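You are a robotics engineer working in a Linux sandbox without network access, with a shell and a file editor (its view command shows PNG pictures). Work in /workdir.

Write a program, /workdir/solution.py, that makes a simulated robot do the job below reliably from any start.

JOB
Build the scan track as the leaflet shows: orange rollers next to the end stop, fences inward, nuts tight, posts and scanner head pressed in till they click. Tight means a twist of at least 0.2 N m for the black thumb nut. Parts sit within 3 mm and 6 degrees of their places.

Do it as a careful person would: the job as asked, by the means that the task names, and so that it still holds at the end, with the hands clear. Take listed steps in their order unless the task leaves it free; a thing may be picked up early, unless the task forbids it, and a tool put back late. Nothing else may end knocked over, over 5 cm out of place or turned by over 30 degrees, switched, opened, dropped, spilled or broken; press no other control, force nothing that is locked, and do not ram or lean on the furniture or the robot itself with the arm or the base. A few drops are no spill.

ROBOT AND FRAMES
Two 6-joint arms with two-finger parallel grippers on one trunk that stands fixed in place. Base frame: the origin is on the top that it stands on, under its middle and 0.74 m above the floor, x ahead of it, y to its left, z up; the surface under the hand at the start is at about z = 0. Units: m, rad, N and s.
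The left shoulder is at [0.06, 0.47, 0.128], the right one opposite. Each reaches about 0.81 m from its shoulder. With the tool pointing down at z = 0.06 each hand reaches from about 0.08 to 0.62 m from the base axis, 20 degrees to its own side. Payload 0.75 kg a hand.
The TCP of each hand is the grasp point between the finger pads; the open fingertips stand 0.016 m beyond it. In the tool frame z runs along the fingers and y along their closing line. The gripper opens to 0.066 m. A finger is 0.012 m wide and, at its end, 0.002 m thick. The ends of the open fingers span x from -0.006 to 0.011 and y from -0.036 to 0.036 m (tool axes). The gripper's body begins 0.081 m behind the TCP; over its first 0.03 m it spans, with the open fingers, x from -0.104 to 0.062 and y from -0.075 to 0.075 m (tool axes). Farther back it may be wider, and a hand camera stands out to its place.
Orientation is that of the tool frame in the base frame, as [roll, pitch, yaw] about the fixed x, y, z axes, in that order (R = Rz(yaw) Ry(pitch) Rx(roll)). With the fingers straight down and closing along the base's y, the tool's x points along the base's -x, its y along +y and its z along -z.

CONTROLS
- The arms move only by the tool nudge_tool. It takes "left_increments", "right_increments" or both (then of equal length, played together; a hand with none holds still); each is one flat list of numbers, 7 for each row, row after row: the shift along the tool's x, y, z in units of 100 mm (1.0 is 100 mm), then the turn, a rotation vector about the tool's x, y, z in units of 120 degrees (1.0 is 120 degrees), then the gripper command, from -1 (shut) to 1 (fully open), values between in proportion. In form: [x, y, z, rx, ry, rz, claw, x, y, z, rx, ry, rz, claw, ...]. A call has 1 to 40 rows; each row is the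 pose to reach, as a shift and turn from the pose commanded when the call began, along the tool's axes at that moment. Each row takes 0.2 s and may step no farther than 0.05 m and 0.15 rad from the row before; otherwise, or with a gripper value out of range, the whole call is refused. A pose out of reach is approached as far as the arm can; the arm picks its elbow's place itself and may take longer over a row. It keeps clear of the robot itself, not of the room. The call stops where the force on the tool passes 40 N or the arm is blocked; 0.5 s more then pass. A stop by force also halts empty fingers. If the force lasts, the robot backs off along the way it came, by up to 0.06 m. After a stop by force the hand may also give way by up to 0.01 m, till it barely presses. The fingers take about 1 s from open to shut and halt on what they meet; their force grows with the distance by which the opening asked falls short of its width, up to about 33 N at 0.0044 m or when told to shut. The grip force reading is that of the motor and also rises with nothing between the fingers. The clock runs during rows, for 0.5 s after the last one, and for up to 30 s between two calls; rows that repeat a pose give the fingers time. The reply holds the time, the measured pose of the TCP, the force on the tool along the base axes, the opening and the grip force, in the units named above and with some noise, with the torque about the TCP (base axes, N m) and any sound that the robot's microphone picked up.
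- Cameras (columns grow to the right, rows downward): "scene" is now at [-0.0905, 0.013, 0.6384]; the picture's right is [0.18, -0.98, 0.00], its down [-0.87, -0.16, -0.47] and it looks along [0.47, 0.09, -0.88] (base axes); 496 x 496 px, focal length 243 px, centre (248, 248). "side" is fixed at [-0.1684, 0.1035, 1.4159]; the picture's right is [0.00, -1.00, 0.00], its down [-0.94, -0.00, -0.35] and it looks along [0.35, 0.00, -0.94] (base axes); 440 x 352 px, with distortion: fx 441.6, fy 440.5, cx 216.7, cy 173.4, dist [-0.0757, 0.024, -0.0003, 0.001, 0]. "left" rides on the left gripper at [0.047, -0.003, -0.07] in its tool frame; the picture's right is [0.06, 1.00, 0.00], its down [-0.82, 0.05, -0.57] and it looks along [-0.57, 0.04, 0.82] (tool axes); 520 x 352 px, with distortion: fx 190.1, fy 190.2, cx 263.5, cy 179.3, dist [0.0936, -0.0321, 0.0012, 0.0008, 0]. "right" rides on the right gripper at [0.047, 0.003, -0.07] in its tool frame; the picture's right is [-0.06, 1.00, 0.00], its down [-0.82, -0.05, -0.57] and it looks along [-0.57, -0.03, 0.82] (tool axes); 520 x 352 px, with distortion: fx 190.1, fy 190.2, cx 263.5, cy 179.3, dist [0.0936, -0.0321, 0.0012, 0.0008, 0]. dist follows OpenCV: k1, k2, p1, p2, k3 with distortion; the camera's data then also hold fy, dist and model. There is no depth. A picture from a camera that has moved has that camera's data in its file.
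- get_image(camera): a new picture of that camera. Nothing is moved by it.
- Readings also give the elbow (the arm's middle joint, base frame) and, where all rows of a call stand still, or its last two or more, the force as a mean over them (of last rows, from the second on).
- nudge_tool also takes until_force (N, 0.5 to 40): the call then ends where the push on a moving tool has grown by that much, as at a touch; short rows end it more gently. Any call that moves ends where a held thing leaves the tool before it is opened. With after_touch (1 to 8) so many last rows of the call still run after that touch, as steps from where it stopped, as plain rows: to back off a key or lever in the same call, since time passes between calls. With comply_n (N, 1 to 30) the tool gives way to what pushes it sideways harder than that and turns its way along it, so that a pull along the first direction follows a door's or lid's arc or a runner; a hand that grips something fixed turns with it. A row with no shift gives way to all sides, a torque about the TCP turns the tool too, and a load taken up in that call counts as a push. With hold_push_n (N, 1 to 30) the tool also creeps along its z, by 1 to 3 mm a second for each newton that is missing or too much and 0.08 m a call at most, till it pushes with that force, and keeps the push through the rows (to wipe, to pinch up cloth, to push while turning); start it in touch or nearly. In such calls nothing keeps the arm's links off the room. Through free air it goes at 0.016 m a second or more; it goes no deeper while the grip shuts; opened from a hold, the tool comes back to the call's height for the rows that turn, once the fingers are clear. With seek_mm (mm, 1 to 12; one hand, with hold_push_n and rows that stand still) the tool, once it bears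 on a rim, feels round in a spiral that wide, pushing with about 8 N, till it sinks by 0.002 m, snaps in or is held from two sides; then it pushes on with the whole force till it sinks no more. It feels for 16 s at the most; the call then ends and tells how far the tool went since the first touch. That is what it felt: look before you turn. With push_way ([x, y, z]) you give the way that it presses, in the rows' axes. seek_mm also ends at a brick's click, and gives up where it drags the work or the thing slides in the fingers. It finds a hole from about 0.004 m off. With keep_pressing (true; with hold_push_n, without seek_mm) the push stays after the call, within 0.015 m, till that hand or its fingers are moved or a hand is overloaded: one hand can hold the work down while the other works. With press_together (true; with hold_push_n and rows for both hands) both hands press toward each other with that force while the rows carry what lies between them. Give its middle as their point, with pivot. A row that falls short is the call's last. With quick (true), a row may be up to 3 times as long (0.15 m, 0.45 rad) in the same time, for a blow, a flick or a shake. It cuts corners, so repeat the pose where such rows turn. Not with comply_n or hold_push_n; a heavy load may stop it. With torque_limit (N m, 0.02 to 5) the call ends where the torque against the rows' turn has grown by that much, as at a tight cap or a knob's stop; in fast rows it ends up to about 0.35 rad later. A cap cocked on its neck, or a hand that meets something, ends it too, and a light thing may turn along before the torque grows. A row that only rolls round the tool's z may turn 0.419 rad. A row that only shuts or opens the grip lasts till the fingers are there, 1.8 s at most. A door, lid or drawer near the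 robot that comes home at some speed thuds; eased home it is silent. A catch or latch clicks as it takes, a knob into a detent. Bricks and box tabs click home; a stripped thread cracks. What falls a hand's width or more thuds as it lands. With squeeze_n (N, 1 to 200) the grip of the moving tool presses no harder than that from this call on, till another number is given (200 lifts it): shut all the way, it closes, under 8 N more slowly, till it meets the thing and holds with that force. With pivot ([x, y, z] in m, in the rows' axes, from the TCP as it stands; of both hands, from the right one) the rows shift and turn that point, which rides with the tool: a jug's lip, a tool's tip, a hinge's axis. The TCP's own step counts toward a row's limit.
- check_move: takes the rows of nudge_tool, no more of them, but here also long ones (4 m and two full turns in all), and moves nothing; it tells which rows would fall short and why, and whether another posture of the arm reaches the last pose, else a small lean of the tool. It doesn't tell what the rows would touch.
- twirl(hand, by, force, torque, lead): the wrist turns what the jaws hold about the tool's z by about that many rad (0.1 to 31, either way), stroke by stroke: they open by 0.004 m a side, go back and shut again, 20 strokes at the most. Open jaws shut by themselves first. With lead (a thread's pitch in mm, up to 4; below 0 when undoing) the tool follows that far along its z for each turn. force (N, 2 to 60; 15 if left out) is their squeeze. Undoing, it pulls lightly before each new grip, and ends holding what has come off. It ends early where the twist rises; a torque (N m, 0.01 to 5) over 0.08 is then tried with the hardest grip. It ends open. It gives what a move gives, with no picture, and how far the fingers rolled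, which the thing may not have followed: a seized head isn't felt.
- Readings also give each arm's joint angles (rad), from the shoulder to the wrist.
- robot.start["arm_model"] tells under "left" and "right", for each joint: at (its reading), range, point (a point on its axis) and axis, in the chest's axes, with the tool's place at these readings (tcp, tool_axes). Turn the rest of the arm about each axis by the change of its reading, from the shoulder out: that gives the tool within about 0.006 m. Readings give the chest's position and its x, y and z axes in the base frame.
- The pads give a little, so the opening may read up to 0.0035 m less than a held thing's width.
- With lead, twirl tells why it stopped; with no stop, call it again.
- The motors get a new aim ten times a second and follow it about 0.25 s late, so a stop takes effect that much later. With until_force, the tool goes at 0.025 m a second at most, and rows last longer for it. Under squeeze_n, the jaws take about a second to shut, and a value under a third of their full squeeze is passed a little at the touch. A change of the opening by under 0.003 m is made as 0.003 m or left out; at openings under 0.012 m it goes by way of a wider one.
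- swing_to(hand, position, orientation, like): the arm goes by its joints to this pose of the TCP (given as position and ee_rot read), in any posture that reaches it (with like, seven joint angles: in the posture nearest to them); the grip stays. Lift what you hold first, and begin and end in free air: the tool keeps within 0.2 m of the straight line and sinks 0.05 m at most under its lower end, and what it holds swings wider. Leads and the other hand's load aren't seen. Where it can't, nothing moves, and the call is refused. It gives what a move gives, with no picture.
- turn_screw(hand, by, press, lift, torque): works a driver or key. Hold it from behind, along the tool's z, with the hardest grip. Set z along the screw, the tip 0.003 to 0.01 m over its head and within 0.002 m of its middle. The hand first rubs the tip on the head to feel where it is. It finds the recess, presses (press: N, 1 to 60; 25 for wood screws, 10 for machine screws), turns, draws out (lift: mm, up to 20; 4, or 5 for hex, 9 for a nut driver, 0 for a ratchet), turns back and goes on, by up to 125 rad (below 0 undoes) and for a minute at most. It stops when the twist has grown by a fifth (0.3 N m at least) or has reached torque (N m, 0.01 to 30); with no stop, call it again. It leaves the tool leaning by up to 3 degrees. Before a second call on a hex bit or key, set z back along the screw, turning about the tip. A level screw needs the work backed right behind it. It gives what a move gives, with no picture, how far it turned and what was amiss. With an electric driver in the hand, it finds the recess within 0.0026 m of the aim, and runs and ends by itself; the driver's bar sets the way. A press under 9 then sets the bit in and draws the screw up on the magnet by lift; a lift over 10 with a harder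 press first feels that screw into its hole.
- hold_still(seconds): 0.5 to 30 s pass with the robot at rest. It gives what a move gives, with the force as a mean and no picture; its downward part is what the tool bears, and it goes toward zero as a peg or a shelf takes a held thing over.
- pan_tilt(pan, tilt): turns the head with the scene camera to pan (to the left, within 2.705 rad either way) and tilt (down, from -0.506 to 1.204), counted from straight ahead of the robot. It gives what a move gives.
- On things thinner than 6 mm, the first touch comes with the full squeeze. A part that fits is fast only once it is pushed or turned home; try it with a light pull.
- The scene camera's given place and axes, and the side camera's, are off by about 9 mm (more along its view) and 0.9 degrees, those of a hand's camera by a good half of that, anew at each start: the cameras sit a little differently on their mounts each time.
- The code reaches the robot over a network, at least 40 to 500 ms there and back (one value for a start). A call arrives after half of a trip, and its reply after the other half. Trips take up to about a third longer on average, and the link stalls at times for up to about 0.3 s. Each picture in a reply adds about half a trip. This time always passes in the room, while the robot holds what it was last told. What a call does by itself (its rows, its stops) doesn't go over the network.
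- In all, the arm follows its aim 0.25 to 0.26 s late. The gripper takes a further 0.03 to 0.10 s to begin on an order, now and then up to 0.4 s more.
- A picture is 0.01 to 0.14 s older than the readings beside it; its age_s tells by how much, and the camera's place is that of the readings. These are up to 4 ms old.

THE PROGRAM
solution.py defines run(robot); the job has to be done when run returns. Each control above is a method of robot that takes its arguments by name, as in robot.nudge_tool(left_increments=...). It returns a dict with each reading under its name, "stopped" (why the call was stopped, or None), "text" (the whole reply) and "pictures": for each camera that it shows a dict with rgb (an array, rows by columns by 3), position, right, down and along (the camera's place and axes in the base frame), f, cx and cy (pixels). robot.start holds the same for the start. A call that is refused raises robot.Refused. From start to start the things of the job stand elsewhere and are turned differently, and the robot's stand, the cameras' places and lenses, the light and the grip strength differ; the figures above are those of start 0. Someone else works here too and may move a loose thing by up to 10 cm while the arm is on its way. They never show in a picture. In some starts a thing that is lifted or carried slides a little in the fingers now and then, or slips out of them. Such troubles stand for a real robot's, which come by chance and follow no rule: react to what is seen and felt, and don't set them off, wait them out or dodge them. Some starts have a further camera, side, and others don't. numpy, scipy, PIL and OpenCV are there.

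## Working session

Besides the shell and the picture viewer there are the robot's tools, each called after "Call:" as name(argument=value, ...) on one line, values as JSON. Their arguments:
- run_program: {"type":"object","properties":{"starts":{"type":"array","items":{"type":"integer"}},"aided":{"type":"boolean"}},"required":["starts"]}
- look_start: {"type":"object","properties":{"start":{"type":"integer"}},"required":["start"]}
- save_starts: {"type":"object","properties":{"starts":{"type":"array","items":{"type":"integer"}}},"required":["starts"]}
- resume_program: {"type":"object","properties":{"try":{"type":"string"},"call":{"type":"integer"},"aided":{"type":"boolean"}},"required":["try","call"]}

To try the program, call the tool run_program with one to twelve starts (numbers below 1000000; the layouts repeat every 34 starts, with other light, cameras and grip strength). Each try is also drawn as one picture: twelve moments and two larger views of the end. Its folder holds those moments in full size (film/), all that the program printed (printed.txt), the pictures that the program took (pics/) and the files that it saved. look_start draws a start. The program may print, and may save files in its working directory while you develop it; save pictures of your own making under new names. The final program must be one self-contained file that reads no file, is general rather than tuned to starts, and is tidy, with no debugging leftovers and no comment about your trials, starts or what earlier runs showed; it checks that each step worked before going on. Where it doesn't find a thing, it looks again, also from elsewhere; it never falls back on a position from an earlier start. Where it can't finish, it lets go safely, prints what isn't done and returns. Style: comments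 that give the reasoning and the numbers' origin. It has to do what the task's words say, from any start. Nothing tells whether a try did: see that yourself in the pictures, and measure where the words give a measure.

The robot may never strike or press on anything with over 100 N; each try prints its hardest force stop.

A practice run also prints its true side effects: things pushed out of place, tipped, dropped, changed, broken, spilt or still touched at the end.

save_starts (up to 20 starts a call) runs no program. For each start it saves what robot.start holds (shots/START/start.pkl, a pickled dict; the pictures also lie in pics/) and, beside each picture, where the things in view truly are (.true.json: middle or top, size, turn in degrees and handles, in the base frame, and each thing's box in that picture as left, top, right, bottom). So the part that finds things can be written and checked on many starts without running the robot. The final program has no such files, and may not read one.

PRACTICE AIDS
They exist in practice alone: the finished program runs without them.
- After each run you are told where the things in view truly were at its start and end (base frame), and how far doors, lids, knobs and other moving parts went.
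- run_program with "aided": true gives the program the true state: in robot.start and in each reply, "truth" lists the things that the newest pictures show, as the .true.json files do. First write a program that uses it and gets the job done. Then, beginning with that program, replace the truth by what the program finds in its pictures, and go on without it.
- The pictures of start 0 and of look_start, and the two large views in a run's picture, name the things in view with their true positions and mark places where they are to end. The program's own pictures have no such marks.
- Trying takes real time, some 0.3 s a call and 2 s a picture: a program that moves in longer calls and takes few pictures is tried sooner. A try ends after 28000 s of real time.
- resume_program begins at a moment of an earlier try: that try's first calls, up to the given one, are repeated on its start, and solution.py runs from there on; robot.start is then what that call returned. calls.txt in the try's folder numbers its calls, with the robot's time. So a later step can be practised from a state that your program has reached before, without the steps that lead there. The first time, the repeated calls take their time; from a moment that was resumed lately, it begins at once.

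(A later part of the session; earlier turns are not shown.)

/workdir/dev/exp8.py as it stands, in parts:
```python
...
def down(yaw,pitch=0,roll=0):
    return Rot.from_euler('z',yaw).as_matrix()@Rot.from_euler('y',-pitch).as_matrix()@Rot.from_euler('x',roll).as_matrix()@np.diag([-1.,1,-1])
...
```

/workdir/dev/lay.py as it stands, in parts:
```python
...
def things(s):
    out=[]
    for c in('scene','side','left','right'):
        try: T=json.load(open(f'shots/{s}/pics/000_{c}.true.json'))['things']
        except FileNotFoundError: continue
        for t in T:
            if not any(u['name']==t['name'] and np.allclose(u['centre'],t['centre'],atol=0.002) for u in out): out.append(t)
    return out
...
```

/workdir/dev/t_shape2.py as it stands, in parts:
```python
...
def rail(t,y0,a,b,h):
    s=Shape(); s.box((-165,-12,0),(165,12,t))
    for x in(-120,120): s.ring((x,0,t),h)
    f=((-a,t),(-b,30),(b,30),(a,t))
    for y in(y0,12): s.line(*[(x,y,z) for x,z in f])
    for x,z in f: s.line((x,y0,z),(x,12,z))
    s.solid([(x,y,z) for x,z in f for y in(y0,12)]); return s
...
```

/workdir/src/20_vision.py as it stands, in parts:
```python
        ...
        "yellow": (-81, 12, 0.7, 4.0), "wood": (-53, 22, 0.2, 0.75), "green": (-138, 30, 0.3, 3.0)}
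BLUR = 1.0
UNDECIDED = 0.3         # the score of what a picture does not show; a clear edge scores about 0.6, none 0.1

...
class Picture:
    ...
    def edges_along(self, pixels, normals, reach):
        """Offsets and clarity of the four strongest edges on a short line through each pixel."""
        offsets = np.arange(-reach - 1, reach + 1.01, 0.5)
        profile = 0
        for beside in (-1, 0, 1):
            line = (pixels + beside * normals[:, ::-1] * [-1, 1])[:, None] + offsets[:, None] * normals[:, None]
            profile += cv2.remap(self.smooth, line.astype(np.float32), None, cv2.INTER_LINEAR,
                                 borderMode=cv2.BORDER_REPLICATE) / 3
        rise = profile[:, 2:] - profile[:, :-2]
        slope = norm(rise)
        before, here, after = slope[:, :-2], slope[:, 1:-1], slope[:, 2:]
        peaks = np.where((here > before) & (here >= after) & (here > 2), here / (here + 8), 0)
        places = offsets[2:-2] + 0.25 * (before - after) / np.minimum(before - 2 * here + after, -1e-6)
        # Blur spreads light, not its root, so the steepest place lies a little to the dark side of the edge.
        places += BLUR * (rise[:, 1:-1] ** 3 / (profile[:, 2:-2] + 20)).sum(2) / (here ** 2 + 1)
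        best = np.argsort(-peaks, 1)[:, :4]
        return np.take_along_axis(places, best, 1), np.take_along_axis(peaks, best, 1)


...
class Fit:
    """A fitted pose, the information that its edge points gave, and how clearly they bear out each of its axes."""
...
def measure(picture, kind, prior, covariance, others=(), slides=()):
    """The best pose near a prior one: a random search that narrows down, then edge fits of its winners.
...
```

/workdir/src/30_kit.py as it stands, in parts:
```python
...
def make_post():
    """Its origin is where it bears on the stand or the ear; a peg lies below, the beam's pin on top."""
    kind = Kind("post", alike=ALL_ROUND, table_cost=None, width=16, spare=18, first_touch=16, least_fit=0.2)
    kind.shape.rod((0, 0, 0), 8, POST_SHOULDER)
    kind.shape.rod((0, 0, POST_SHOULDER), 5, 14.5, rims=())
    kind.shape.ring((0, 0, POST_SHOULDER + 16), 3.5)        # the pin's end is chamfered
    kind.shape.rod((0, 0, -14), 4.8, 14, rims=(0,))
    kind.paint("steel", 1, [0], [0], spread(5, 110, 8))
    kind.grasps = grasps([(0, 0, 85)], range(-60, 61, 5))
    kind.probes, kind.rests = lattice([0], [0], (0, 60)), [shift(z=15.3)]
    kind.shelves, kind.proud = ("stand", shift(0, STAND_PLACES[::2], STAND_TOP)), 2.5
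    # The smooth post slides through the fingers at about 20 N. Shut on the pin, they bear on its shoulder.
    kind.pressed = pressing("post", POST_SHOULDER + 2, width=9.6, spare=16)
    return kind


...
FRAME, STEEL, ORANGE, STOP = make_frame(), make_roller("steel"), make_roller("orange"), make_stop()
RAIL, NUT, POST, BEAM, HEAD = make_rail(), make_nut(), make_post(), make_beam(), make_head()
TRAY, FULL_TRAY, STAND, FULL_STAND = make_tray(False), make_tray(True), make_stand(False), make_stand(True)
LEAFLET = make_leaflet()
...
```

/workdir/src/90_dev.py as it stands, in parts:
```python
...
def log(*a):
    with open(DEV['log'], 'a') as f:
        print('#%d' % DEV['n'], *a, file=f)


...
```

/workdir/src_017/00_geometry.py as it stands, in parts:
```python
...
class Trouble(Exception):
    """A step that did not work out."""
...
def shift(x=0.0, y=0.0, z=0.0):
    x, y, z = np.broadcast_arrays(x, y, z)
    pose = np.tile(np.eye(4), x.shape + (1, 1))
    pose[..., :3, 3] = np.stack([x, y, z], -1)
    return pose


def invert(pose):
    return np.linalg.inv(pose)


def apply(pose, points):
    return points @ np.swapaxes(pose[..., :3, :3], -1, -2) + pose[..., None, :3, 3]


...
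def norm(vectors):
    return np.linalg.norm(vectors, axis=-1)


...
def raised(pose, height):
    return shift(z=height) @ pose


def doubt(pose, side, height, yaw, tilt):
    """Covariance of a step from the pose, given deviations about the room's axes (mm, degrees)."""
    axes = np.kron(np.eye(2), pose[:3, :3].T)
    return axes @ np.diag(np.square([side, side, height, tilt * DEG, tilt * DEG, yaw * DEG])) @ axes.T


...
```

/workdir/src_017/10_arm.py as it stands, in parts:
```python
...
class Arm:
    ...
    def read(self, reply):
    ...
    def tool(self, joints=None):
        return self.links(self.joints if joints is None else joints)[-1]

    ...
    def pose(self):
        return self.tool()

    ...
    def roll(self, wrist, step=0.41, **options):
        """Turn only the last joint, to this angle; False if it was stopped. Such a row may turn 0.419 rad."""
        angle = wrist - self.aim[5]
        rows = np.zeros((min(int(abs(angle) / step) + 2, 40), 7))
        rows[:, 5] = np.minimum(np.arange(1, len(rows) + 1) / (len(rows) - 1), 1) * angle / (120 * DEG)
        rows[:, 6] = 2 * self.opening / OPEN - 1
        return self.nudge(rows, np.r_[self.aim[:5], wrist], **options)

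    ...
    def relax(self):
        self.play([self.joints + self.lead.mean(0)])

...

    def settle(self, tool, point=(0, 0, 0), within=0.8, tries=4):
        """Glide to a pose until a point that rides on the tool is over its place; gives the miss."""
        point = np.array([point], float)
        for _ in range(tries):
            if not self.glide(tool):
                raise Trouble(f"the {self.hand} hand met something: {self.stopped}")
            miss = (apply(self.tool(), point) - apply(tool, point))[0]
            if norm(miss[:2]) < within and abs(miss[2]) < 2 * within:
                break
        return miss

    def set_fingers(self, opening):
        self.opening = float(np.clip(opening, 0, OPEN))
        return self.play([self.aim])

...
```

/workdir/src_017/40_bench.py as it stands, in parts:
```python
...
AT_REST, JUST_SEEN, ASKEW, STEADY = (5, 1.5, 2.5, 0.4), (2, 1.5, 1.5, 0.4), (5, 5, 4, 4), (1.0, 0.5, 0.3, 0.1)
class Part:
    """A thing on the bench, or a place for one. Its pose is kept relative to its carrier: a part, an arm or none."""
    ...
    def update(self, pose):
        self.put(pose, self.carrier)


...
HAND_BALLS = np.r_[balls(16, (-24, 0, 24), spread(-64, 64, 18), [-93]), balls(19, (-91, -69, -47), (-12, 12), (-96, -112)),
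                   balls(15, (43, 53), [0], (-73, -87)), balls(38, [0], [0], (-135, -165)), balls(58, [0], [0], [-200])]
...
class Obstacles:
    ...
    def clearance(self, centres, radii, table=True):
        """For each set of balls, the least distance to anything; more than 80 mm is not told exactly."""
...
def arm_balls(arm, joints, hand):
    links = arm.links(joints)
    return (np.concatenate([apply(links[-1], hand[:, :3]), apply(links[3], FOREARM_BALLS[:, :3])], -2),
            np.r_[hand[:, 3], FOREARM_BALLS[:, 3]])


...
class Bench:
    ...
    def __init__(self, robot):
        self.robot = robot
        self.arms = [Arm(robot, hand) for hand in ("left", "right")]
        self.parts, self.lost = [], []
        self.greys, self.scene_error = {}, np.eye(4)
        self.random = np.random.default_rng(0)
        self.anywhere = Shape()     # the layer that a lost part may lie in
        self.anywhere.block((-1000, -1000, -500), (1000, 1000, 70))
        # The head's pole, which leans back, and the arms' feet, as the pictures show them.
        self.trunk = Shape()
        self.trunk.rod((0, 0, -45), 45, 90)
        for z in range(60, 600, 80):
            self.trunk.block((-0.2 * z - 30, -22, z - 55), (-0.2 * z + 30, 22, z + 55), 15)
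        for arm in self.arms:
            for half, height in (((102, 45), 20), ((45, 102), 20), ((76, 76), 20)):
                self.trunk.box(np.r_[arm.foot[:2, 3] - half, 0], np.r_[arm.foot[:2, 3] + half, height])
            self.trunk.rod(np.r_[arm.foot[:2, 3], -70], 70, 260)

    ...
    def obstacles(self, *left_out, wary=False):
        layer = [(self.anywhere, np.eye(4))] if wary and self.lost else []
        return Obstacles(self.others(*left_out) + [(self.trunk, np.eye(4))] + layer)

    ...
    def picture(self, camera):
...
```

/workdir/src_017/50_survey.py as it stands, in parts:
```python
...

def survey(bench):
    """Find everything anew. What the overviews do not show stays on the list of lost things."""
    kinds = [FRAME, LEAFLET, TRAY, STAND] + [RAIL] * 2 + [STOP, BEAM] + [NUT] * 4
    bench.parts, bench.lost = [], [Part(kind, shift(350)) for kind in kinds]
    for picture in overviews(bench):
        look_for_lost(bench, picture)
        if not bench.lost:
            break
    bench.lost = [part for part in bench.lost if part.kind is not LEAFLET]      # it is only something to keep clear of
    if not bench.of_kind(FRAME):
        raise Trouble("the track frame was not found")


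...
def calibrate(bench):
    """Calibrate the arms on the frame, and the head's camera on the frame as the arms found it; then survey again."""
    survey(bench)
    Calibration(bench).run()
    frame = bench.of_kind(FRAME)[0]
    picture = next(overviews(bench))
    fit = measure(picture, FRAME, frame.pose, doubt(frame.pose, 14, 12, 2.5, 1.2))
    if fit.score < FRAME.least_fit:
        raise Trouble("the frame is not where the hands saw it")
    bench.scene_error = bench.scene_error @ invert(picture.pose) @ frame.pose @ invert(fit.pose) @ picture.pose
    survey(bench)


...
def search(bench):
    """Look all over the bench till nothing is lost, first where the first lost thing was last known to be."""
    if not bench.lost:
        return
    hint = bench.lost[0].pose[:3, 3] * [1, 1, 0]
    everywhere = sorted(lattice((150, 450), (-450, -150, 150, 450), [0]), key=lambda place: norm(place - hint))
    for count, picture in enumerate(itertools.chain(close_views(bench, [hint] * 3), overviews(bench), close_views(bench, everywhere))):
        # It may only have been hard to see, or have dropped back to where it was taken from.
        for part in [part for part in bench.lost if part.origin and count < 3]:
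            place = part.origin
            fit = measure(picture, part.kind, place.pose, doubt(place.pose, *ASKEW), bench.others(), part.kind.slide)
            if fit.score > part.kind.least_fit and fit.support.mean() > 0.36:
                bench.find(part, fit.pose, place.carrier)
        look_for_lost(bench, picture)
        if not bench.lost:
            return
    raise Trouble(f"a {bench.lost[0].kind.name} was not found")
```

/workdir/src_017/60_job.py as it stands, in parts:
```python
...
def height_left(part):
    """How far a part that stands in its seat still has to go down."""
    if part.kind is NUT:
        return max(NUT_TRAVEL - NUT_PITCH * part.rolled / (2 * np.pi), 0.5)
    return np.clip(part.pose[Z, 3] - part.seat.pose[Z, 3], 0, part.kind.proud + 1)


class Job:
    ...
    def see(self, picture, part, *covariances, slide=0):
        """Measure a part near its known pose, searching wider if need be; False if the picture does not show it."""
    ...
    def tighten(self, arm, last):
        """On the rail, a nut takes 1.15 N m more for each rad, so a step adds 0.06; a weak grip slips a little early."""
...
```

```bash
cd /workdir && cat -n src/60_job.py
```

```text
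     1	
     2	
     3	# ----------------------------------------------------------------------------------- the job
     4	
     5	CONTACT = 6.0           # N; joint friction alone reads up to about 4
     6	HARDEST_PUSH = 34.0     # N; a push fit takes up to 25, and a call stops at 40
     7	TIGHT = 0.40            # N m: the 0.2 asked for, 0.1 of the wrist's friction, and a margin
     8	NUT_TRAVEL, NUT_PITCH = 8.4, 1.25       # from where a nut rests on its stud down to the rail; per turn
     9	# Where a blocked part is tried next. Its chamfers catch it from about 2 mm off.
    10	PECKS = [(0, 0), (0, 0), (0, 0), (1.8, 0), (-0.9, 1.6), (-0.9, -1.6), (0, 0), (-2.5, 0), (1.3, 2.2), (1.3, -2.2)]
    11	
    12	
    13	def sits(part, place):
    14	    """A part that is caught on an edge stands 10 mm or more too high there; pictures tell heights to 2 mm."""
    15	    kind = part.kind
    16	    misses = apply(part.pose, kind.probes) - apply(place.pose @ kind.alike, kind.probes)
    17	    misses = misses[norm(misses).max(1).argmin()]
    18	    log('  misfit %.1f %.1f' % (norm(misses[:, :2]).max(), misses[:, Z].max()))
    19	    return norm(misses[:, :2]).max() < 4.5 and misses[:, Z].max() < 5.5 + kind.proud
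    20	
    21	
    22	def height_left(part):
    23	    """How far a part that stands in its seat still has to go down."""
    24	    if part.kind is NUT:
    25	        return max(NUT_TRAVEL - NUT_PITCH * part.rolled / (2 * np.pi), 0.5)
    26	    return np.clip(part.pose[Z, 3] - part.seat.pose[Z, 3], 0, part.kind.proud + 1)
    27	
    28	
    29	class Job:
    30	    def __init__(self, robot):
    31	        self.bench = Bench(robot)
    32	        self.seats = []         # those still to fill, in the leaflet's order
    33	        self.trying = None      # the part and the move under way
    34	
    35	    # Looking
    36	
    37	    def see(self, picture, part, *covariances, slide=0):
    38	        """Measure a part near its known pose, searching wider if need be; False if the picture does not show it."""
    39	        best = Fit(part.pose)
    40	        for covariance in covariances:
    41	            fit = measure(picture, part.kind, part.pose, covariance, self.bench.others(part), slide)
    42	            if fit.score > best.score + 0.05:
    43	                best = fit
    44	            if best.score > 0.4:
    45	                break
    46	        if best.score < part.kind.least_fit:
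    47	            return False
    48	        part.update(best.pose)
    49	        return True
    50	
    51	    def see_carrier(self, picture, carrier):
    52	        """Measuring what a part rests on, or is to, takes out what error the arm has in this posture."""
    53	        if not carrier or carrier.kind is TRAY:     # the tray's notched walls are only roughly modelled
    54	            return
    55	        self.see_carrier(picture, carrier.carrier)
    56	        deviations = STEADY if carrier.kind is FRAME else carrier.doubt
    57	        fit = measure(picture, carrier.kind, carrier.pose, doubt(carrier.pose, *deviations), self.bench.others(carrier))
    58	        if fit.score > carrier.kind.least_fit:
    59	            carrier.update(fit.pose)
    60	        elif fit.support.mean() < 0.26 and not carrier.carrier:
    61	            self.bench.lose(carrier)
    62	            raise Trouble(f"the {carrier.kind.name} is not where it was")
    63	
    64	    def see_lying(self, arm, part):
    65	        picture = self.bench.picture(arm.hand)
    66	        self.see_carrier(picture, part.carrier)
    67	        seen = self.see(picture, part, doubt(part.pose, *part.doubt), doubt(part.pose, *ASKEW), slide=2 * part.kind.slide)
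    68	        if part.seat:       # then its carrier tells best where it is
    69	            part.update(part.seat.pose @ shift(z=height_left(part)))
    70	        elif not seen:
    71	            self.bench.lose(part)
    72	            raise Trouble(f"a {part.kind.name} is not where it was")
    73	
    74	    def see_held(self, arm, part, carrier):
    75	        """Measure a part in the fingers, which fix it well only along their closing line: it may slide and swivel."""
    76	        if not arm.grips(part.kind.width):
    77	            raise Trouble(f"the {part.kind.name} has left the fingers")
    78	        picture = self.bench.picture(arm.hand)
    79	        self.see_carrier(picture, carrier)
    80	        axes = np.kron(np.eye(2), part.local[:3, :3].T)
    81	        axes[:3, 3:] = part.local[:3, :3].T @ np.cross(part.local[:3, 3], np.eye(3))
    82	        deviations = np.array([(2, 0.8, 2, 1, 3, 0.8), (7, 1.5, 7, 2.5, 12, 2.5)]) * np.repeat([1, DEG], 3)
    83	        return self.see(picture, part, *[axes @ np.diag(each ** 2) @ axes.T for each in deviations], slide=part.kind.slide // 2)
    84	
    85	    # Picking and placing
    86	
    87	    def reach_for(self, part, choose):
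    88	        """Bring the open fingers around a part by the move that choose() plans, looking at it twice on the way."""
    89	        for _ in range(4):
    90	            move = choose()
    91	            if not move:
    92	                raise Trouble(f"no hand can reach the {part.kind.name} as needed")
    93	            log('PLAN', part.kind.name, move.arm.hand, 'cost %.1f' % move.cost, 'final', move.goal in self.seats, show(part.pose @ move.pick), move.goal and show(move.goal.pose @ move.drop))
    94	            arm, planned = move.arm, part.pose @ move.pick
    95	            self.trying = part, move
    96	            arm.opening = OPEN
    97	            self.bench.travel(arm, arm.solve(planned @ shift(z=-STAND_OFF))[0])
    98	            self.see_lying(arm, part)
    99	            change = step_between(planned, part.pose @ move.pick)
   100	            if norm(change[:3]) > 12 or norm(change[3:]) > 6 * DEG:
   101	                continue
   102	            arm.settle(part.pose @ move.pick @ shift(z=-36), within=2.5, tries=2)
   103	            self.see_lying(arm, part)
   104	            if apart(planned, part.pose @ move.pick) > 15:
   105	                arm.glide(arm.pose @ shift(z=-24))
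   106	                continue
   107	            arm.opening = move.opening
   108	            for back in (24, 10, 0):
   109	                miss = arm.settle(part.pose @ move.pick @ shift(z=-back), within=1.5, tries=2)
   110	                log('  pick', back, miss, arm.force)
   111	            return move
   112	        raise Trouble(f"the {part.kind.name} does not stay put")
   113	
   114	    def pick(self, part, move):
   115	        arm, kind = move.arm, part.kind
   116	        arm.set_fingers(0)
   117	        log('  closed', '%.1f' % arm.gap, arm.reply[arm.hand + '_finger_force'], show6(step_between(part.pose @ move.pick, arm.pose)), arm.force)
   118	        if not arm.grips(kind.width):
   119	            raise Trouble(f"the fingers missed the {kind.name}")
   120	        part.origin = Part(kind, part.pose, part.carrier)
   121	        part.put(arm.pose @ invert(move.grasp), arm)
   122	        if not arm.glide(raised(arm.pose, lift_from(kind, part.origin.carrier)), learn=False):
   123	            raise Trouble(f"the {kind.name} could not be lifted: {arm.stopped}")
   124	        log('  lifted', '%.1f' % arm.gap, arm.force)
   125	
   126	    def lower(self, part, arm, tool, touch):
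   127	        """Lower a part in steps short enough to press only lightly on what it meets; gives how it lies from its goal."""
   128	        point = part.local[:3, 3]
   129	        arm.settle(raised(tool, touch + 9), point, tries=1)
   130	        miss = arm.settle(raised(tool, touch + 4), point, within=1.0, tries=3)
   131	        log('  over', miss, arm.force)
   132	        for height in np.arange(touch, -12, -4.0):
   133	            free = arm.glide(raised(tool, height), learn=False)
   134	            if not arm.grips(part.kind.width):
   135	                raise Trouble(f"the {part.kind.name} has left the fingers")
   136	            miss = (apply(arm.pose, point[None]) - apply(tool, point[None]))[0]
   137	            log('  down %.1f' % height, miss, arm.force)
   138	            if not free or arm.force[Z] > CONTACT + 3 * (miss[Z] > 3) or miss[Z] - height > 8:
   139	                break
   140	        return miss
   141	
   142	    def insert(self, part, arm, goal):
   143	        """Lower a held part into its goal, anew and a little aside while it is blocked. A nut only meets its stud."""
   144	        kind, clicks, unseen = part.kind, arm.clicks, 0
   145	        touch = kind.first_touch if goal.carrier else 0
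   146	        for offset in PECKS:
   147	            unseen += not self.see_held(arm, part, goal.carrier)
   148	            if unseen > 2:
   149	                raise Trouble(f"the {kind.name} is not seen in the fingers")
   150	            tools = goal.pose @ kind.alike @ invert(part.local)
   151	            tool = shift(*offset) @ tools[norm(step_between(arm.pose, tools)[:, 3:]).argmin()]
   152	            miss = self.lower(part, arm, tool, touch)
   153	            part.fast = bool(kind.pressed) and arm.clicks > clicks
   154	            if part.fast or (not goal.carrier and miss[Z] < 6):
   155	                return
   156	            if goal.carrier and kind is NUT:
   157	                if norm(miss[:2]) < 2 and miss[Z] < touch + 3 and self.start_thread(part, arm):
   158	                    return
   159	            elif miss[Z] < (touch + kind.proud) / 2:
   160	                self.see_held(arm, part, goal.carrier)
   161	                # What is pressed in sticks already, and lifting it again would take its carrier along.
   162	                if sits(part, goal) or (kind.pressed and part.pose[Z, 3] < goal.pose[Z, 3] + touch - 6):
   163	                    return
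   164	            if not arm.glide(raised(arm.pose, max(touch + 12 - miss[Z], 5)), learn=False):
   165	                raise Trouble(f"the {kind.name} could not be lifted again: {arm.stopped}")
   166	            arm.fix_aim()
   167	        raise Trouble(f"the {kind.name} does not go into its place")
   168	
   169	    def withdraw(self, arm):
   170	        arm.glide(arm.pose @ shift(z=-30), learn=False)
   171	        arm.opening = OPEN
   172	        arm.glide(arm.pose @ shift(z=30 - STAND_OFF))
   173	
   174	    def deliver(self, part, move):
   175	        """Carry a held part to the move's goal and leave it there."""
   176	        arm, goal, kind = move.arm, move.goal, part.kind
   177	        self.bench.travel(arm, arm.solve(raised(goal.pose @ move.drop, lift_from(kind, goal.carrier)))[0])
   178	        self.insert(part, arm, goal)
   179	        arm.relax()
   180	        arm.set_fingers(kind.width + kind.spare)
   181	        part.put(goal.pose, goal.carrier)
   182	        part.doubt = JUST_SEEN
   183	        if goal in self.seats:
   184	            part.update(raised(goal.pose, NUT_TRAVEL if kind is NUT else kind.proud))
   185	            part.seat = goal if kind is NUT or part.fast else None      # the pull or the click has shown it
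   186	        self.withdraw(arm)
   187	
   188	    def fit(self, part, seat):
   189	        """Bring a part to its seat, by way of another place if no one grasp will do."""
   190	        for _ in range(3):
   191	            move = self.reach_for(part, lambda: plan(self.bench, part, seat))
   192	            self.pick(part, move)
   193	            self.deliver(part, move)
   194	            if not part.seat:
   195	                self.see_lying(move.arm, part)
   196	                part.seat = seat if move.goal is seat and sits(part, seat) else None
   197	            if part.seat:
   198	                log('RESULT', part.kind.name, show6(step_between(seat.pose, part.pose)))
   199	                return
   200	        raise Trouble(f"the {part.kind.name} does not sit in its seat")
   201	
   202	    # Fastening
   203	
   204	    def free_roll(self, arm):
   205	        """The wrist's widest range about its angle over which the hand's body stays clear."""
   206	        wrists = np.arange(-2.8, 2.81, 0.1)
   207	        joints = np.c_[np.tile(arm.joints[:5], (len(wrists), 1)), wrists]
   208	        blocked = wrists[self.bench.obstacles().clearance(*arm_balls(arm, joints, HAND_BALLS)) < 15]
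   209	        return (blocked[blocked < arm.joints[5]].max(initial=-2.9) + 0.1, blocked[blocked > arm.joints[5]].min(initial=2.9) - 0.1)
   210	
   211	    def start_thread(self, part, arm):
   212	        """Give the nut its first turn; True if a light pull then shows that the stud holds it."""
   213	        first = arm.joints[5]
   214	        arm.press(4 - arm.force[Z])
   215	        arm.roll(self.free_roll(arm)[1], torque_limit=0.25)
   216	        part.rolled, start = arm.joints[5] - first, arm.pose
   217	        log('  first turn %.2f' % part.rolled, arm.force, '%.2f' % arm.twist)
   218	        for height in (3, 6, 9):
   219	            arm.glide(raised(start, height), learn=False)
   220	            log('  pull', height, '%.1f' % (arm.pose[Z, 3] - start[Z, 3]), arm.force)
   221	            if arm.pose[Z, 3] > start[Z, 3] + 3:
   222	                arm.glide(raised(start, 10), learn=False)
   223	                arm.roll(first)
   224	                return False
   225	            if arm.force[Z] < -CONTACT - 1:
   226	                break
   227	        return True
   228	
   229	    def screw_down(self, part, arm, hold):
   230	        """Turn a nut in long strokes till the twist rises, then in small steps till it is tight."""
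   231	        first, last = self.free_roll(arm)
   232	        for _ in range(int(60 / (last - first)) + 4):
   233	            arm.fix_aim()
   234	            arm.roll(first)
   235	            joints = arm.solve(part.seat.pose @ shift(z=height_left(part)) @ hold)[0]
   236	            miss = arm.settle(arm.tool(np.r_[joints[:5], first]), within=1.2, tries=3)
   237	            arm.set_fingers(NUT.width)
   238	            arm.set_fingers(0)
   239	            log('  regrip', miss, '%.1f' % arm.gap, arm.force)
   240	            if not arm.grips(NUT.width):
   241	                raise Trouble("the fingers missed a nut on its stud")
   242	            # A stop takes effect a quarter of a second late, so the strokes slow down near the rail.
   243	            free = arm.roll(last, 0.41 if height_left(part) > 2.2 else 0.15, torque_limit=0.2)
   244	            part.rolled += arm.joints[5] - first
   245	            log('  stroke %.1f' % part.rolled, free, '%.2f' % arm.twist, '%.1f' % arm.gap, arm.force)
   246	            # Before it has come most of the way, a nut that will not turn is not on the rail.
   247	            part.fast = not free and self.tighten(arm, last) and height_left(part) < 0.4 * NUT_TRAVEL
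   248	            if part.fast:
   249	                return
   250	            arm.set_fingers(NUT.width + NUT.spare)
   251	        raise Trouble("a nut does not come tight")
   252	
   253	    def tighten(self, arm, last):
   254	        """On the rail, a nut takes 1.15 N m more for each rad, so a step adds 0.06; a weak grip slips a little early."""
   255	        twists = [0] * 8
   256	        while len(twists) < 28 and arm.aim[5] < last + 0.1 and arm.roll(arm.aim[5] + 0.05):
   257	            twists.append(arm.twist)
   258	            log('  tighten %.3f %.2f' % (arm.joints[5], arm.twist), '%.1f' % arm.gap)
   259	            if np.mean(twists[-2:]) > TIGHT or np.mean(twists[-8:]) > TIGHT - 0.07:
   260	                return True
   261	        return False
   262	
   263	    def press_home(self, part, arm):
   264	        """Push a part that stands in its seat, harder and harder, until it clicks."""
   265	        clicks, start = arm.clicks, arm.pose
   266	        if part.kind.pressed.width:
   267	            arm.set_fingers(0)
   268	        arm.glide(raised(start, -3), learn=False)
   269	        for _ in range(20):
   270	            slid = arm.pose[:3, 3] - start[:3, 3]
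   271	            log('  press', slid, arm.force, '%.1f' % arm.gap)
   272	            slipped = norm(slid[:2]) > 5 or slid[Z] < -8 - part.kind.proud
   273	            if arm.clicks > clicks or arm.force[Z] > HARDEST_PUSH or slipped or not arm.press(4):
   274	                break
   275	        part.fast = arm.clicks > clicks
   276	        if not part.fast:
   277	            raise Trouble(f"the {part.kind.name} did not click")
   278	
   279	    def fasten(self, part):
   280	        move = self.reach_for(part, lambda: plan_fastening(self.bench, part))
   281	        if part.kind is NUT:
   282	            self.screw_down(part, move.arm, move.pick)
   283	        else:
   284	            self.press_home(part, move.arm)
   285	        move.arm.relax()
   286	        move.arm.set_fingers(move.opening)
   287	        self.withdraw(move.arm)
   288	
   289	    # The whole, and what to do when a step fails
   290	
   291	    def set_down(self, part, arm):
   292	        spoilt = []
   293	        while len(spoilt) < 3 and arm.grips(part.kind.width):
   294	            arm.glide(raised(arm.pose, 20), learn=False)
   295	            move = plan_set_down(self.bench, part, arm, spoilt)
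   296	            if not move:
   297	                break
   298	            log('SET DOWN', part.kind.name, 'cost %.1f' % move.cost, show(move.goal.pose))
   299	            try:
   300	                return self.deliver(part, move)
   301	            except Trouble as trouble:
   302	                log('TROUBLE setting down', trouble)
   303	                spoilt.append(move.goal)
   304	                if part.carrier is not arm:
   305	                    return
   306	
   307	    def clear_hands(self):
   308	        """After a trouble, leave both hands empty, open and clear of the work."""
   309	        for arm in self.bench.arms:
   310	            part = self.bench.held_by(arm)
   311	            if part:
   312	                self.set_down(part, arm)
   313	            if part and part.carrier is arm:
   314	                # With no place to be had, it is lowered onto whatever lies below, and then looked for.
   315	                while arm.grips(part.kind.width) and arm.force[Z] < CONTACT + 3 and arm.pose[Z, 3] > FINGERTIP + 4:
   316	                    if not arm.glide(raised(arm.pose, -5), learn=False):
   317	                        break
   318	                self.bench.lose(part)
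   319	            if arm.opening < OPEN:
   320	                arm.relax()
   321	                arm.set_fingers(max(arm.opening, arm.gap + 12))
   322	                self.withdraw(arm)
   323	
   324	    def attempt(self, action, *arguments):
   325	        for count in itertools.count(1):
   326	            try:
   327	                self.clear_hands()
   328	                return action(*arguments)
   329	            except Trouble as trouble:
   330	                log('TROUBLE', trouble)
   331	                if count == 7:
   332	                    raise
   333	                print(f"{trouble}; trying again")
   334	            if self.trying:
   335	                part, move = self.trying
   336	                part.failures.append((move.arm, move.grasp))
   337	            self.trying = None
   338	
   339	    def fill(self, seat):
   340	        search(self.bench)
   341	        parts = self.bench.of_kind(seat.kind)
   342	        part = next((part for part in parts if part.seat is seat), None)
   343	        if not part:
   344	            loose = [part for part in parts if not part.seat]
   345	            moves = [plan(self.bench, part, seat) for part in loose]
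   346	            part = loose[np.argmin([move.cost if move else np.inf for move in moves])]
   347	            self.fit(part, seat)
   348	        if (part.kind is NUT or part.kind.pressed) and not part.fast:
   349	            self.fasten(part)
   350	        part.put(seat.pose, seat.carrier)
   351	        self.trying = None
   352	
   353	    def prepare(self):
   354	        calibrate(self.bench)
   355	        search(self.bench)
   356	        for kind, base, poses in STEPS:
   357	            carrier = self.bench.of_kind(base)[0]
   358	            seats = [Part(kind, carrier.pose @ pose, carrier) for pose in poses]
   359	            # The seats far from the parts come first, while the hand can still lean in over the near ones.
   360	            self.seats += sorted(seats, key=lambda seat: -apart(seat.pose, self.bench.of_kind(kind)[0].pose))
   361	
   362	    def build(self):
   363	        while self.seats:
   364	            checkpoint(self, self.seats[0].kind.name)
   365	            self.attempt(self.fill, self.seats[0])
   366	            self.seats.pop(0)
   367	
   368	    def stand_clear(self):
   369	        for arm in self.bench.arms:
   370	            self.bench.park(arm)
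   371	
   372	
   373	def run(robot):
   374	    job = Job(robot)
   375	    try:
   376	        job.attempt(job.prepare)
   377	        job.build()
   378	        print("the scan track is built")
   379	    except Trouble as trouble:
   380	        print(f"stopped: {trouble}. Not done:", ", ".join(seat.kind.name for seat in job.seats) or "all steps")
   381	    try:
   382	        job.attempt(job.stand_clear)
   383	    except Trouble as trouble:
   384	        print(f"the hands are not clear: {trouble}")
```

```bash
cd /workdir && cat src/90_dev.py dev/h.py build.py; ls dev tools runs
```

```text
# ================================================================ development hooks (not in the final file)
import pickle, os, time, sys, traceback, glob
np.set_printoptions(suppress=True, precision=2, linewidth=200)
DEV = dict(n=0, base=0, pics=0, draw=True, t0=time.time(), depth=0, out='dbg', log='dev.log')
KINDS = {name: value for name, value in list(globals().items()) if isinstance(value, Kind)}


def show(T):
    return '(%.1f %.1f %.1f|yaw %.1f tilt %.1f)' % (*T[:3, 3], np.degrees(np.arctan2(T[1, 0], T[0, 0])), np.degrees(np.arccos(np.clip(T[2, 2], -1, 1))))


def show6(s):
    return '[%.1f %.1f %.1f|%.1f %.1f %.1f]' % (*s[:3], *np.degrees(s[3:]))


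def log(*a):
    with open(DEV['log'], 'a') as f:
        print('#%d' % DEV['n'], *a, file=f)


class Logged:
    def __init__(self, robot):
        self._r, self.start, self.Refused = robot, robot.start, robot.Refused
        self._f = open('log.pkl', 'wb')
        pickle.dump(('start', None, robot.start), self._f)

    def __getattr__(self, name):
        def call(**kw):
            DEV['n'] += 1
            try:
                r = getattr(self._r, name)(**kw)
            except self.Refused as e:
                log('REFUSED', name, e)
                pickle.dump((name, kw, str(e)), self._f)
                raise
            s = dict(r)
            if s.get('pictures'):
                s['pictures'] = {c: dict(p, rgb=cv2.imencode('.png', p['rgb'])[1]) for c, p in s['pictures'].items()}
            pickle.dump((name, kw, s), self._f)
            self._f.flush()
            if r.get('stopped'):
                log('STOPPED', name, r['stopped'])
            extra = [l for l in r.get('text', '').splitlines() if 'joints allow a turn' not in l and not l.startswith(('stops so far', 'stopped in', 'left_', 'right_', 't:', 'chest', 'head pan'))]
            if extra and name != 'get_image':
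                log('TEXT', name, ' | '.join(extra))
            return r
        return call


_measure, _detect = measure, detect


def overlay(picture, kind, prior, fit, others):
    k = 2
    im = picture.rgb.copy()
    im[picture.hidden] = im[picture.hidden] // 2 + np.array([25, 0, 25], np.uint8)
    im = cv2.resize(np.ascontiguousarray(im[..., ::-1]), None, fx=k, fy=k, interpolation=cv2.INTER_CUBIC)
    for pose, col in ((prior, (255, 0, 255)), (fit.pose, (0, 255, 0))):
        for u, v in Outline(picture, kind.shape, pose, others).pixels:
            x, y = int(round((u + .5) * k - .5)), int(round((v + .5) * k - .5))
            im[y:y + 1 + (col[1] > 0), x:x + 1 + (col[1] > 0)] = col
    cv2.putText(im, '#%d %s %.2f' % (DEV['n'], kind.name, fit.score), (5, 20), 0, 0.7, (0, 255, 255), 2)
    os.makedirs(DEV['out'], exist_ok=True)
    name = '%s/%04d_%s' % (DEV['out'], DEV['n'], kind.name.split()[-1])
    name += '_%d' % len(glob.glob(name + '*'))
    cv2.imwrite(name + '.jpg', im, [cv2.IMWRITE_JPEG_QUALITY, 92])


def measure(picture, kind, prior, covariance, others=(), slide=()):
    fit = _measure(picture, kind, prior, covariance, others, slide)
    if not DEV['depth']:
        names = {id(k.shape): n for n, k in KINDS.items()}
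        with open('cases.pkl', 'ab') as f:
            pickle.dump(dict(n=DEV['n'], kind=names[id(kind.shape)], camera=picture.pose, hidden=cv2.imencode('.png', picture.hidden.astype(np.uint8))[1], grey=picture.grey,
                             prior=prior, covariance=covariance, others=[(names[id(a)], b) for a, b in others], slide=slide, pose=fit.pose, support=fit.support, by=sys._getframe(2).f_code.co_name), f)
        sd = np.sqrt(np.diag(np.linalg.inv(fit.information + np.linalg.inv(covariance))))
        log('  fit', kind.name, show(fit.pose), 'moved', show6(step_between(prior, fit.pose)), 'sd', show6(sd), 'score %.2f' % fit.score, fit.support, 'col %.2f' % colour_score(picture, kind, fit.pose))
        if DEV['draw']:
            overlay(picture, kind, prior, fit, others)
    return fit


def detect(picture, kind, count, allowed, others=()):
    DEV['depth'] += 1
    fits = _detect(picture, kind, count, allowed, others)
    DEV['depth'] -= 1
    log('  detect', kind.name, count, *['%s %.2f' % (show(f.pose), f.score) for f in fits])
    return fits


class Saver(pickle.Pickler):
    def persistent_id(self, obj):
        if isinstance(obj, Kind):
            return next(n for n, k in KINDS.items() if k is obj)
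        if isinstance(obj, Logged) or obj is DEV.get('robot', self):
            return 'robot'
        if isinstance(obj, type) and obj.__name__ in ('Arm', 'Part', 'Bench', 'Shape', 'Job', 'Move', 'Site'):
            return 'class ' + obj.__name__


class Loader(pickle.Unpickler):
    def persistent_load(self, pid):
        return DEV['robot'] if pid == 'robot' else globals()[pid[6:]] if pid.startswith('class ') else KINDS[pid]


def checkpoint(obj, tag=''):
    os.makedirs('ck', exist_ok=True)
    with open('ck/%04d.pkl' % DEV['n'], 'wb') as f:
        Saver(f).dump(obj)
    log('CHECKPOINT', tag, 'real %.0f s' % (time.time() - DEV['t0']))


def restore(path):
    DEV['n'] = int(os.path.basename(path)[:4])
    return Loader(open(path, 'rb')).load()


_run = globals().get('run')


def run(robot):
    robot = DEV['robot'] = Logged(robot)
    try:
        globals().get('experiment', _run)(robot)
    except Exception:
        log(traceback.format_exc())
        print(traceback.format_exc()[-500:])
    log('END real %.0f s' % (time.time() - DEV['t0']))
import glob,pickle,json,sys,time,os
import numpy as np,cv2
np.set_printoptions(suppress=True,precision=2,linewidth=200)
for _p in sorted(glob.glob('/workdir/src/[0-8]*.py')): exec(compile(open(_p).read(),_p,'exec'),globals())
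sys.path.insert(0,'/workdir/dev')
from lay import things
class Fake:
    class Refused(Exception): pass
    def __init__(s,start): s.start=start
def shot(s): return pickle.load(open(f'/workdir/shots/{s}/start.pkl','rb'))
def canvas(pic,scale=3,hide=False):
    im=pic.rgb.copy()
    if hide: im[pic.hidden]=im[pic.hidden]//2+np.array([60,0,60],np.uint8)
    return cv2.resize(np.ascontiguousarray(im[...,::-1]),None,fx=scale,fy=scale,interpolation=cv2.INTER_CUBIC)
def dots(im,px,scale=3,col=(0,255,0),r=1):
    for u,v in px:
        x,y=int(round((u+.5)*scale-.5)),int(round((v+.5)*scale-.5))
        if 0<=x<im.shape[1] and 0<=y<im.shape[0]: im[y:y+r,x:x+r]=col
def draw(im,pic,kind,pose,scale=3,col=(0,255,0),others=(),r=2):
    dots(im,Outline(pic,kind.shape,pose,others).pixels,scale,col,r)
def crop(im,scale,x0,y0,x1,y1): return im[y0*scale:y1*scale,x0*scale:x1*scale]
def tile(ims,cols):
    h=max(i.shape[0] for i in ims);w=max(i.shape[1] for i in ims)
    ims=[np.pad(i,((0,h-i.shape[0]),(0,w-i.shape[1]),(0,0))) for i in ims]
    while len(ims)%cols: ims.append(np.zeros_like(ims[0]))
    return np.vstack([np.hstack(ims[i:i+cols]) for i in range(0,len(ims),cols)])
def save(im,name='a'): cv2.imwrite(f'/workdir/view/{name}.png',im)
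def yaw_of(T): return np.degrees(np.arctan2(T[1,0],T[0,0]))
def show(T): return '(%.1f %.1f %.1f | yaw %.1f tilt %.1f)'%(*T[:3,3],yaw_of(T),np.degrees(np.arccos(np.clip(T[2,2],-1,1))))
def load_log(run):
    f=open(glob.glob(f'/workdir/runs/{run}/log.pkl')[0],'rb'); L=[]
    while True:
        try: L.append(pickle.load(f))
        except EOFError: break
    for name,kw,r in L[1:]:
        if isinstance(r,dict):
            for p in (r.get('pictures') or {}).values(): p['rgb']=cv2.imdecode(p['rgb'],1)
    return L
class Loader(pickle.Unpickler):
    def persistent_load(s,pid): return None if pid=='robot' else globals()[pid[6:]] if pid.startswith('class ') else globals()[pid]
def load_ck(run,n=None):
    fs=sorted(glob.glob(f'/workdir/runs/{run}/ck/*.pkl'))
    if n is not None: fs=[f for f in fs if int(os.path.basename(f)[:4])<=n]
    return Loader(open(fs[-1],'rb')).load()
class One:
    def __init__(s,r,start=None): s.r=r; s.start=start
    def get_image(s,camera): return s.r
def pic_at(L,n,bench):
    bench.robot=One(L[n][2],L[0][2]); cam=L[n][1]['camera']
    r=next(L[k][2] for k in range(n,-1,-1) if isinstance(L[k][2],dict) and 'left_position' in L[k][2])
    for a in bench.arms: a.clicks=0; a.read(r)
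    return bench.picture(cam)
def true_bench(s):
    b=Bench(Fake(shot(s))); T=things(s); P=lambda t,z=0:shift(*(1000*np.array(t['centre'][:2])),z)@turn(Z,t['yaw']*DEG)
    for a in b.arms: a.joints=a.parking.copy()
    g=lambda n:[t for t in T if n in t['name']]
    b.parts.append(Part(FRAME,P(g('frame')[0],5)))
    ro=np.array([t['centre'][:2] for t in g('roller')])*1000; tray=Part(TRAY,shift(ro[:,0].min()+138,ro[0,1])); b.parts.append(tray)
    for t in g('roller'): b.parts.append(Part(ORANGE if 'brake' in t['name'] else STEEL,shift(*(1000*np.array(t['centre'])))@turn(Z,np.pi/2),tray))
    st=Part(STAND,shift(ro[:,0].min()+193,ro[0,1]-620)); b.parts.append(st)
    for y in STAND_PLACES: b.parts.append(Part(POST if y else HEAD,st.pose@shift(0,y,STAND_TOP),st))
    for k,n in((STOP,'end stop'),(RAIL,'rail'),(BEAM,'beam'),(NUT,'nut')):
        for t in g(n): b.parts.append(Part(k,P(t)))
    b.parts.append(Part(LEAFLET,shift(ro[:,0].min()+320,max(ro[0,1]-315,-68))@turn(Y,30.5*DEG)))
    return b
def load_cases(run,keep=lambda c:True):
    C=[]
    with open(f'/workdir/runs/{run}/cases.pkl','rb') as f:
        while True:
            try: C.append(pickle.load(f))
            except EOFError: break
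    C=[c for c in C if keep(c)]; want={c['n'] for c in C}; D={}
    with open(f'/workdir/runs/{run}/log.pkl','rb') as f:
        n=-1
        while True:
            try: name,kw,r=pickle.load(f); n+=1
            except EOFError: break
            if n in want: D[n]=r['pictures'][kw['camera']]
    for c in C: c['data']=D[c['n']]; c['run']=run
    return C
def case_pic(c):
    p=Picture(dict(c['data'],rgb=cv2.imdecode(c['data']['rgb'],1)),c['camera'],c['grey']); p.hidden=cv2.imdecode(c['hidden'],0)>0
    return p,globals()[c['kind']],[(globals()[a].shape,b) for a,b in c['others']]
def firsts(C):
    seen=set(); return [c for c in C if not((c['n'],c['kind']) in seen or seen.add((c['n'],c['kind'])))]
def s6(s): return '[%.1f %.1f %.1f|%.1f %.1f %.1f]'%(*s[:3],*np.degrees(s[3:]))
def bright(im,top=99.5): return np.clip(255*(im/np.percentile(im,top))**.8,0,255).astype(np.uint8)
#!/usr/bin/env python3
"""build.py [final | extra dev files...]: concatenates src/[0-8]*.py (+ dev hooks) into solution.py"""
import sys,glob
parts=sorted(glob.glob('/workdir/src/[0-8]*.py'))
if sys.argv[1:]!=['final']: parts+=['/workdir/src/90_dev.py']+sys.argv[1:]
text=''.join(open(p).read() for p in parts)
compile(text,'solution.py','exec')
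open('/workdir/solution.py','w').write(text)
print(len(text.splitlines()),'lines')
dev:
C5.pkl
Ts.pkl
Ts2.pkl
base0.py
cal.pkl
col.py
e_cal.py
e_late.py
e_nut.py
e_post.py
e_tight.py
exp8.py
f1.py
f2.py
fr1.py
fr2.py
fr3.py
h.py
k1.py
k2.py
k3.py
k4.py
k5.py
k6.py
kin0.py
lay.py
m1.py
m2.py
m3.py
t1.py
t2.py
t3.py
t4.py
t5.py
t5b.py
t_body.py
t_c.py
t_carrier.py
t_cases.py
t_det.py
t_gamma.py
t_held.py
t_lag.py
t_nut.py
t_plan.py
t_post.py
t_rail.py
t_shape.py
t_shape2.py
t_thr.py
t_zero.py
vis0.py

runs:
003_start0
004_start0
005_start0
006_start16
006_start5
006_start8
007_start0
008_start0
009_start0
009_start19
009_start2
009_start23
010_start0
010_start2
011_start0
011_start5
011_start8
012_start8
013_start0
013_start5
013_start8
014_start0
014_start5
014_start8
015_start0
015_start2
015_start5
015_start8
016_start8
017_start1
017_start10
017_start26
017_start3
017_start31
017_start50
017_start53
017_start9

tools:
crop.py
dbg.py
lg.sh
mont.py
raw.py
up.py
```

```bash
cd /workdir && python3 - <<'EOF'
import re
def sub(path, old, new, count=1):
    s=open(path).read(); assert s.count(old)>=1, (path, old); assert count!=1 or s.count(old)==1, (path, old, s.count(old))
    open(path,'w').write(s.replace(old,new))
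J='src/60_job.py'
sub(J,'''PECKS = [(0, 0), (0, 0), (0, 0), (1.8, 0), (-0.9, 1.6), (-0.9, -1.6), (0, 0), (-2.5, 0), (1.3, 2.2), (1.3, -2.2)]''',
'''PECKS = [(0, 0)] + [0.85 * np.sqrt(k) * np.array([np.cos(2.4 * k), np.sin(2.4 * k)]) for k in range(17)]''')
sub(J,'''# Where a blocked part is tried next. Its chamfers catch it from about 2 mm off.''',
'''# Where a blocked part is tried next: on a sunflower spiral. Its chamfers catch it from about 2 mm off.''')
sub(J,'''    def see(self, picture, part, *covariances, slide=0):
        """Measure a part near its known pose, searching wider if need be; False if the picture does not show it."""
        best = Fit(part.pose)
        for covariance in covariances:
            fit = measure(picture, part.kind, part.pose, covariance, self.bench.others(part), slide)
            if fit.score > best.score + 0.05:
                best = fit
            if best.score > 0.4:
                break
        if best.score < part.kind.least_fit:
            return False
        part.update(best.pose)
        return True
''','''    def see(self, picture, part, near, wide, slides):
        """Measure a part near its known pose, searching wider if need be; False if the picture does not show it."""
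        kind, others = part.kind, self.bench.others(part)
        fit = measure(picture, kind, part.pose, near, others)
        if fit.support.min() < 0.4:
            # A wide search always finds some edges, so what it finds has to be clearly better.
            other = measure(picture, kind, part.pose, wide, others, slides)
            if other.support.mean() > fit.support.mean() + 0.05 and other.score > kind.least_fit + 0.08:
                fit = other
        if fit.score < kind.least_fit:
            return False
        part.update(fit.pose)
        return True
''')
sub(J,'''        elif fit.support.mean() < 0.26 and not carrier.carrier:''','''        elif fit.points > 80 and fit.support.mean() < 0.26 and not carrier.carrier:''')
sub(J,'''doubt(part.pose, *ASKEW), slide=2 * part.kind.slide)''','''doubt(part.pose, *ASKEW), part.kind.slides)''')
sub(J,'''        return self.see(picture, part, *[axes @ np.diag(each ** 2) @ axes.T for each in deviations], slide=part.kind.slide // 2)''',
'''        sinkings = np.outer(np.arange(-30, 0, 3), part.pose[Z, :3])
        return self.see(picture, part, *[axes @ np.diag(each ** 2) @ axes.T for each in deviations], sinkings)''')
sub(J,'''        point = part.local[:3, 3]
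        arm.settle(raised(tool, touch + 9), point, tries=1)
        miss = arm.settle(raised(tool, touch + 4), point, within=1.0, tries=3)
''','''        probes = apply(part.local, part.kind.probes)
        arm.settle(raised(tool, touch + 9), probes, tries=1)
        miss = arm.settle(raised(tool, touch + 4), probes, within=1.0, tries=3)
''')
sub(J,'''            miss = (apply(arm.pose, point[None]) - apply(tool, point[None]))[0]
''','''            miss = ((arm.pose - tool) @ part.local)[:3, 3]
''')
sub(J,'''        blocked = wrists[self.bench.obstacles().clearance(*arm_balls(arm, joints, HAND_BALLS)) < 15]
''','''        room = self.bench.obstacles().clearance(*arm_balls(arm, joints, HAND_BALLS))
        blocked = wrists[room < min(10, np.interp(arm.joints[5], wrists, room) - 2)]
''')
sub(J,'''            arm.set_fingers(NUT.width)
            arm.set_fingers(0)
            log('  regrip', miss, '%.1f' % arm.gap, arm.force)
''','''            if norm(miss) > 5:
                raise Trouble("the hand does not come to rest around a nut")
            arm.set_fingers(NUT.width)
            arm.set_fingers(0)
            log('  regrip', miss, '%.1f' % arm.gap, arm.force)
''')
sub(J,'''            # A stop takes effect a quarter of a second late, so the strokes slow down near the rail.
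            free = arm.roll(last, 0.41 if height_left(part) > 2.2 else 0.15, torque_limit=0.2)
''','''            # A stop takes effect a quarter of a second late, so near the rail the strokes slow down.
            # They then also leave the wrist room to tighten.
            end, step = (last, 0.41) if height_left(part) > 2.2 else (last - 0.15 * (last - first), 0.15)
            free = arm.roll(end, step, torque_limit=0.2)
''')
sub(J,'''            if part.fast:
                return
            arm.set_fingers(NUT.width + NUT.spare)
''','''            if part.fast:
                return
            if not free:
                arm.relax()     # after a stop the arm hangs on the nut, and would sag when it lets go
            arm.set_fingers(NUT.width + NUT.spare)
''')
A='src/10_arm.py'
sub(A,'''    def settle(self, tool, point=(0, 0, 0), within=0.8, tries=4):
        """Glide to a pose until a point that rides on the tool is over its place; gives the miss."""
        point = np.array([point], float)
''','''    def settle(self, tool, points=np.zeros((1, 3)), within=0.8, tries=4):
        """Glide to a pose until some points that ride on the tool are over their places; gives the worst miss."""
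''')
sub(A,'''            miss = (apply(self.tool(), point) - apply(tool, point))[0]
''','''            miss = max(apply(self.tool(), points) - apply(tool, points), key=lambda each: norm(each[:2]))
''')
sub('src/40_bench.py','-70], 70, 260)','-90], 90, 290)')
sub('src/50_survey.py','bench.others(), part.kind.slide)','bench.others(), part.kind.slides)')
sub('src/50_survey.py','''def survey(bench):
    """Find everything anew. What the overviews do not show stays on the list of lost things."""
    kinds = [FRAME, LEAFLET, TRAY, STAND] + [RAIL] * 2 + [STOP, BEAM] + [NUT] * 4
    bench.parts, bench.lost = [], [Part(kind, shift(350)) for kind in kinds]
''','''def survey(bench, frame=None):
    """Find everything anew, but for a frame that is given. What the overviews do not show stays on the list of lost things."""
    kinds = [FRAME] * (not frame) + [LEAFLET, TRAY, STAND] + [RAIL] * 2 + [STOP, BEAM] + [NUT] * 4
    bench.parts, bench.lost = [frame] if frame else [], [Part(kind, shift(350)) for kind in kinds]
''')
sub('src/50_survey.py','''invert(fit.pose) @ picture.pose
    survey(bench)''','''invert(fit.pose) @ picture.pose
    survey(bench, frame)''')
sub('src/30_kit.py','width=16, spare=18, first_touch=16, least_fit=0.2)','width=16, spare=18, first_touch=16)')
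sub('src/20_vision.py','''BLUR = 1.0
''','')
sub('src/20_vision.py','places += BLUR * (rise','places += (rise')
EOF
cat dev/t_plan.py; grep -n "left the fingers" runs/01[4-7]*/dev.log
```

```text
from h import *
def tilt(T): return np.degrees(np.arccos(-T[2,2]))
for s in map(int,sys.argv[1:]):
    b=true_bench(s); out=[]; t0=time.time()
    for kind,base,poses in STEPS:
        F=b.of_kind(base)[0]; seats=[Part(kind,F.pose@p,F) for p in poses]
        if kind.name[:3] not in os.environ.get('K',kind.name):
            for p,S in zip(b.of_kind(kind),seats): p.put(S.pose,F)
            continue
        loose=[p for p in b.of_kind(kind)]; o=[]
        for seat in sorted(seats,key=lambda S:-apart(S.pose,loose[0].pose)):
            ms=[(plan(b,p,seat),p) for p in loose]; ms=[m for m in ms if m[0]]
            if not ms: o.append('FAIL'); loose.pop().put(seat.pose,F); continue
            m,p=min(ms,key=lambda m:m[0].cost); txt=''
            for _ in range(4):
                a=m.arm; txt+='%s%.0f'%(a.hand[0].upper(),m.cost)+('(%.0f,%.0f)'%(tilt(p.pose@m.pick),tilt(m.goal.pose@m.drop)) if m.cost>8 else '')+('~' if m.opening>kind.width+kind.spare or kind is RAIL and abs(m.pick[2,1])>.05 else '')
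                try:
                    st='a'; a.joints=a.parking.copy(); a.gap=a.opening=66; j=a.solve(p.pose@m.pick@shift(z=-STAND_OFF))[0]; b.route(a,j)
                    st='b'; a.joints=a.solve(raised(p.pose@m.pick,lift_from(kind,p.carrier)))[0]; a.gap=a.opening=kind.width; p.origin=Part(kind,p.pose,p.carrier); p.carrier=a; p.local=invert(m.grasp)
                    j=a.solve(raised(m.goal.pose@m.drop,lift_from(kind,m.goal.carrier)))[0]; b.route(a,j); a.joints=j
                    if os.environ.get('D') and not plan_set_down(b,p,a,[]): txt+='NODOWN'
                except Trouble: txt+='NOWAY'+st
                p.put(m.goal.pose,m.goal.carrier)
                if m.goal is seat:
                    if kind is NUT or kind.pressed:
                        f=plan_fastening(b,p); txt+='!%s%.0f/%.0f'%(f.arm.hand[0].upper(),f.cost,tilt(p.pose@f.pick)) if f else '!FAIL'
                    break
                txt+='>' if m.goal.carrier else '>t>'; m=plan(b,p,seat)
                if not m: txt+='FAIL'; break
            o.append(txt); loose.remove(p)
        out.append(kind.name[:3]+' '+' '.join(o))
    print(s,' | '.join(out),'%.0fs'%(time.time()-t0),flush=True)
runs/017_start10/dev.log:418:#525 TROUBLE the nut has left the fingers
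```

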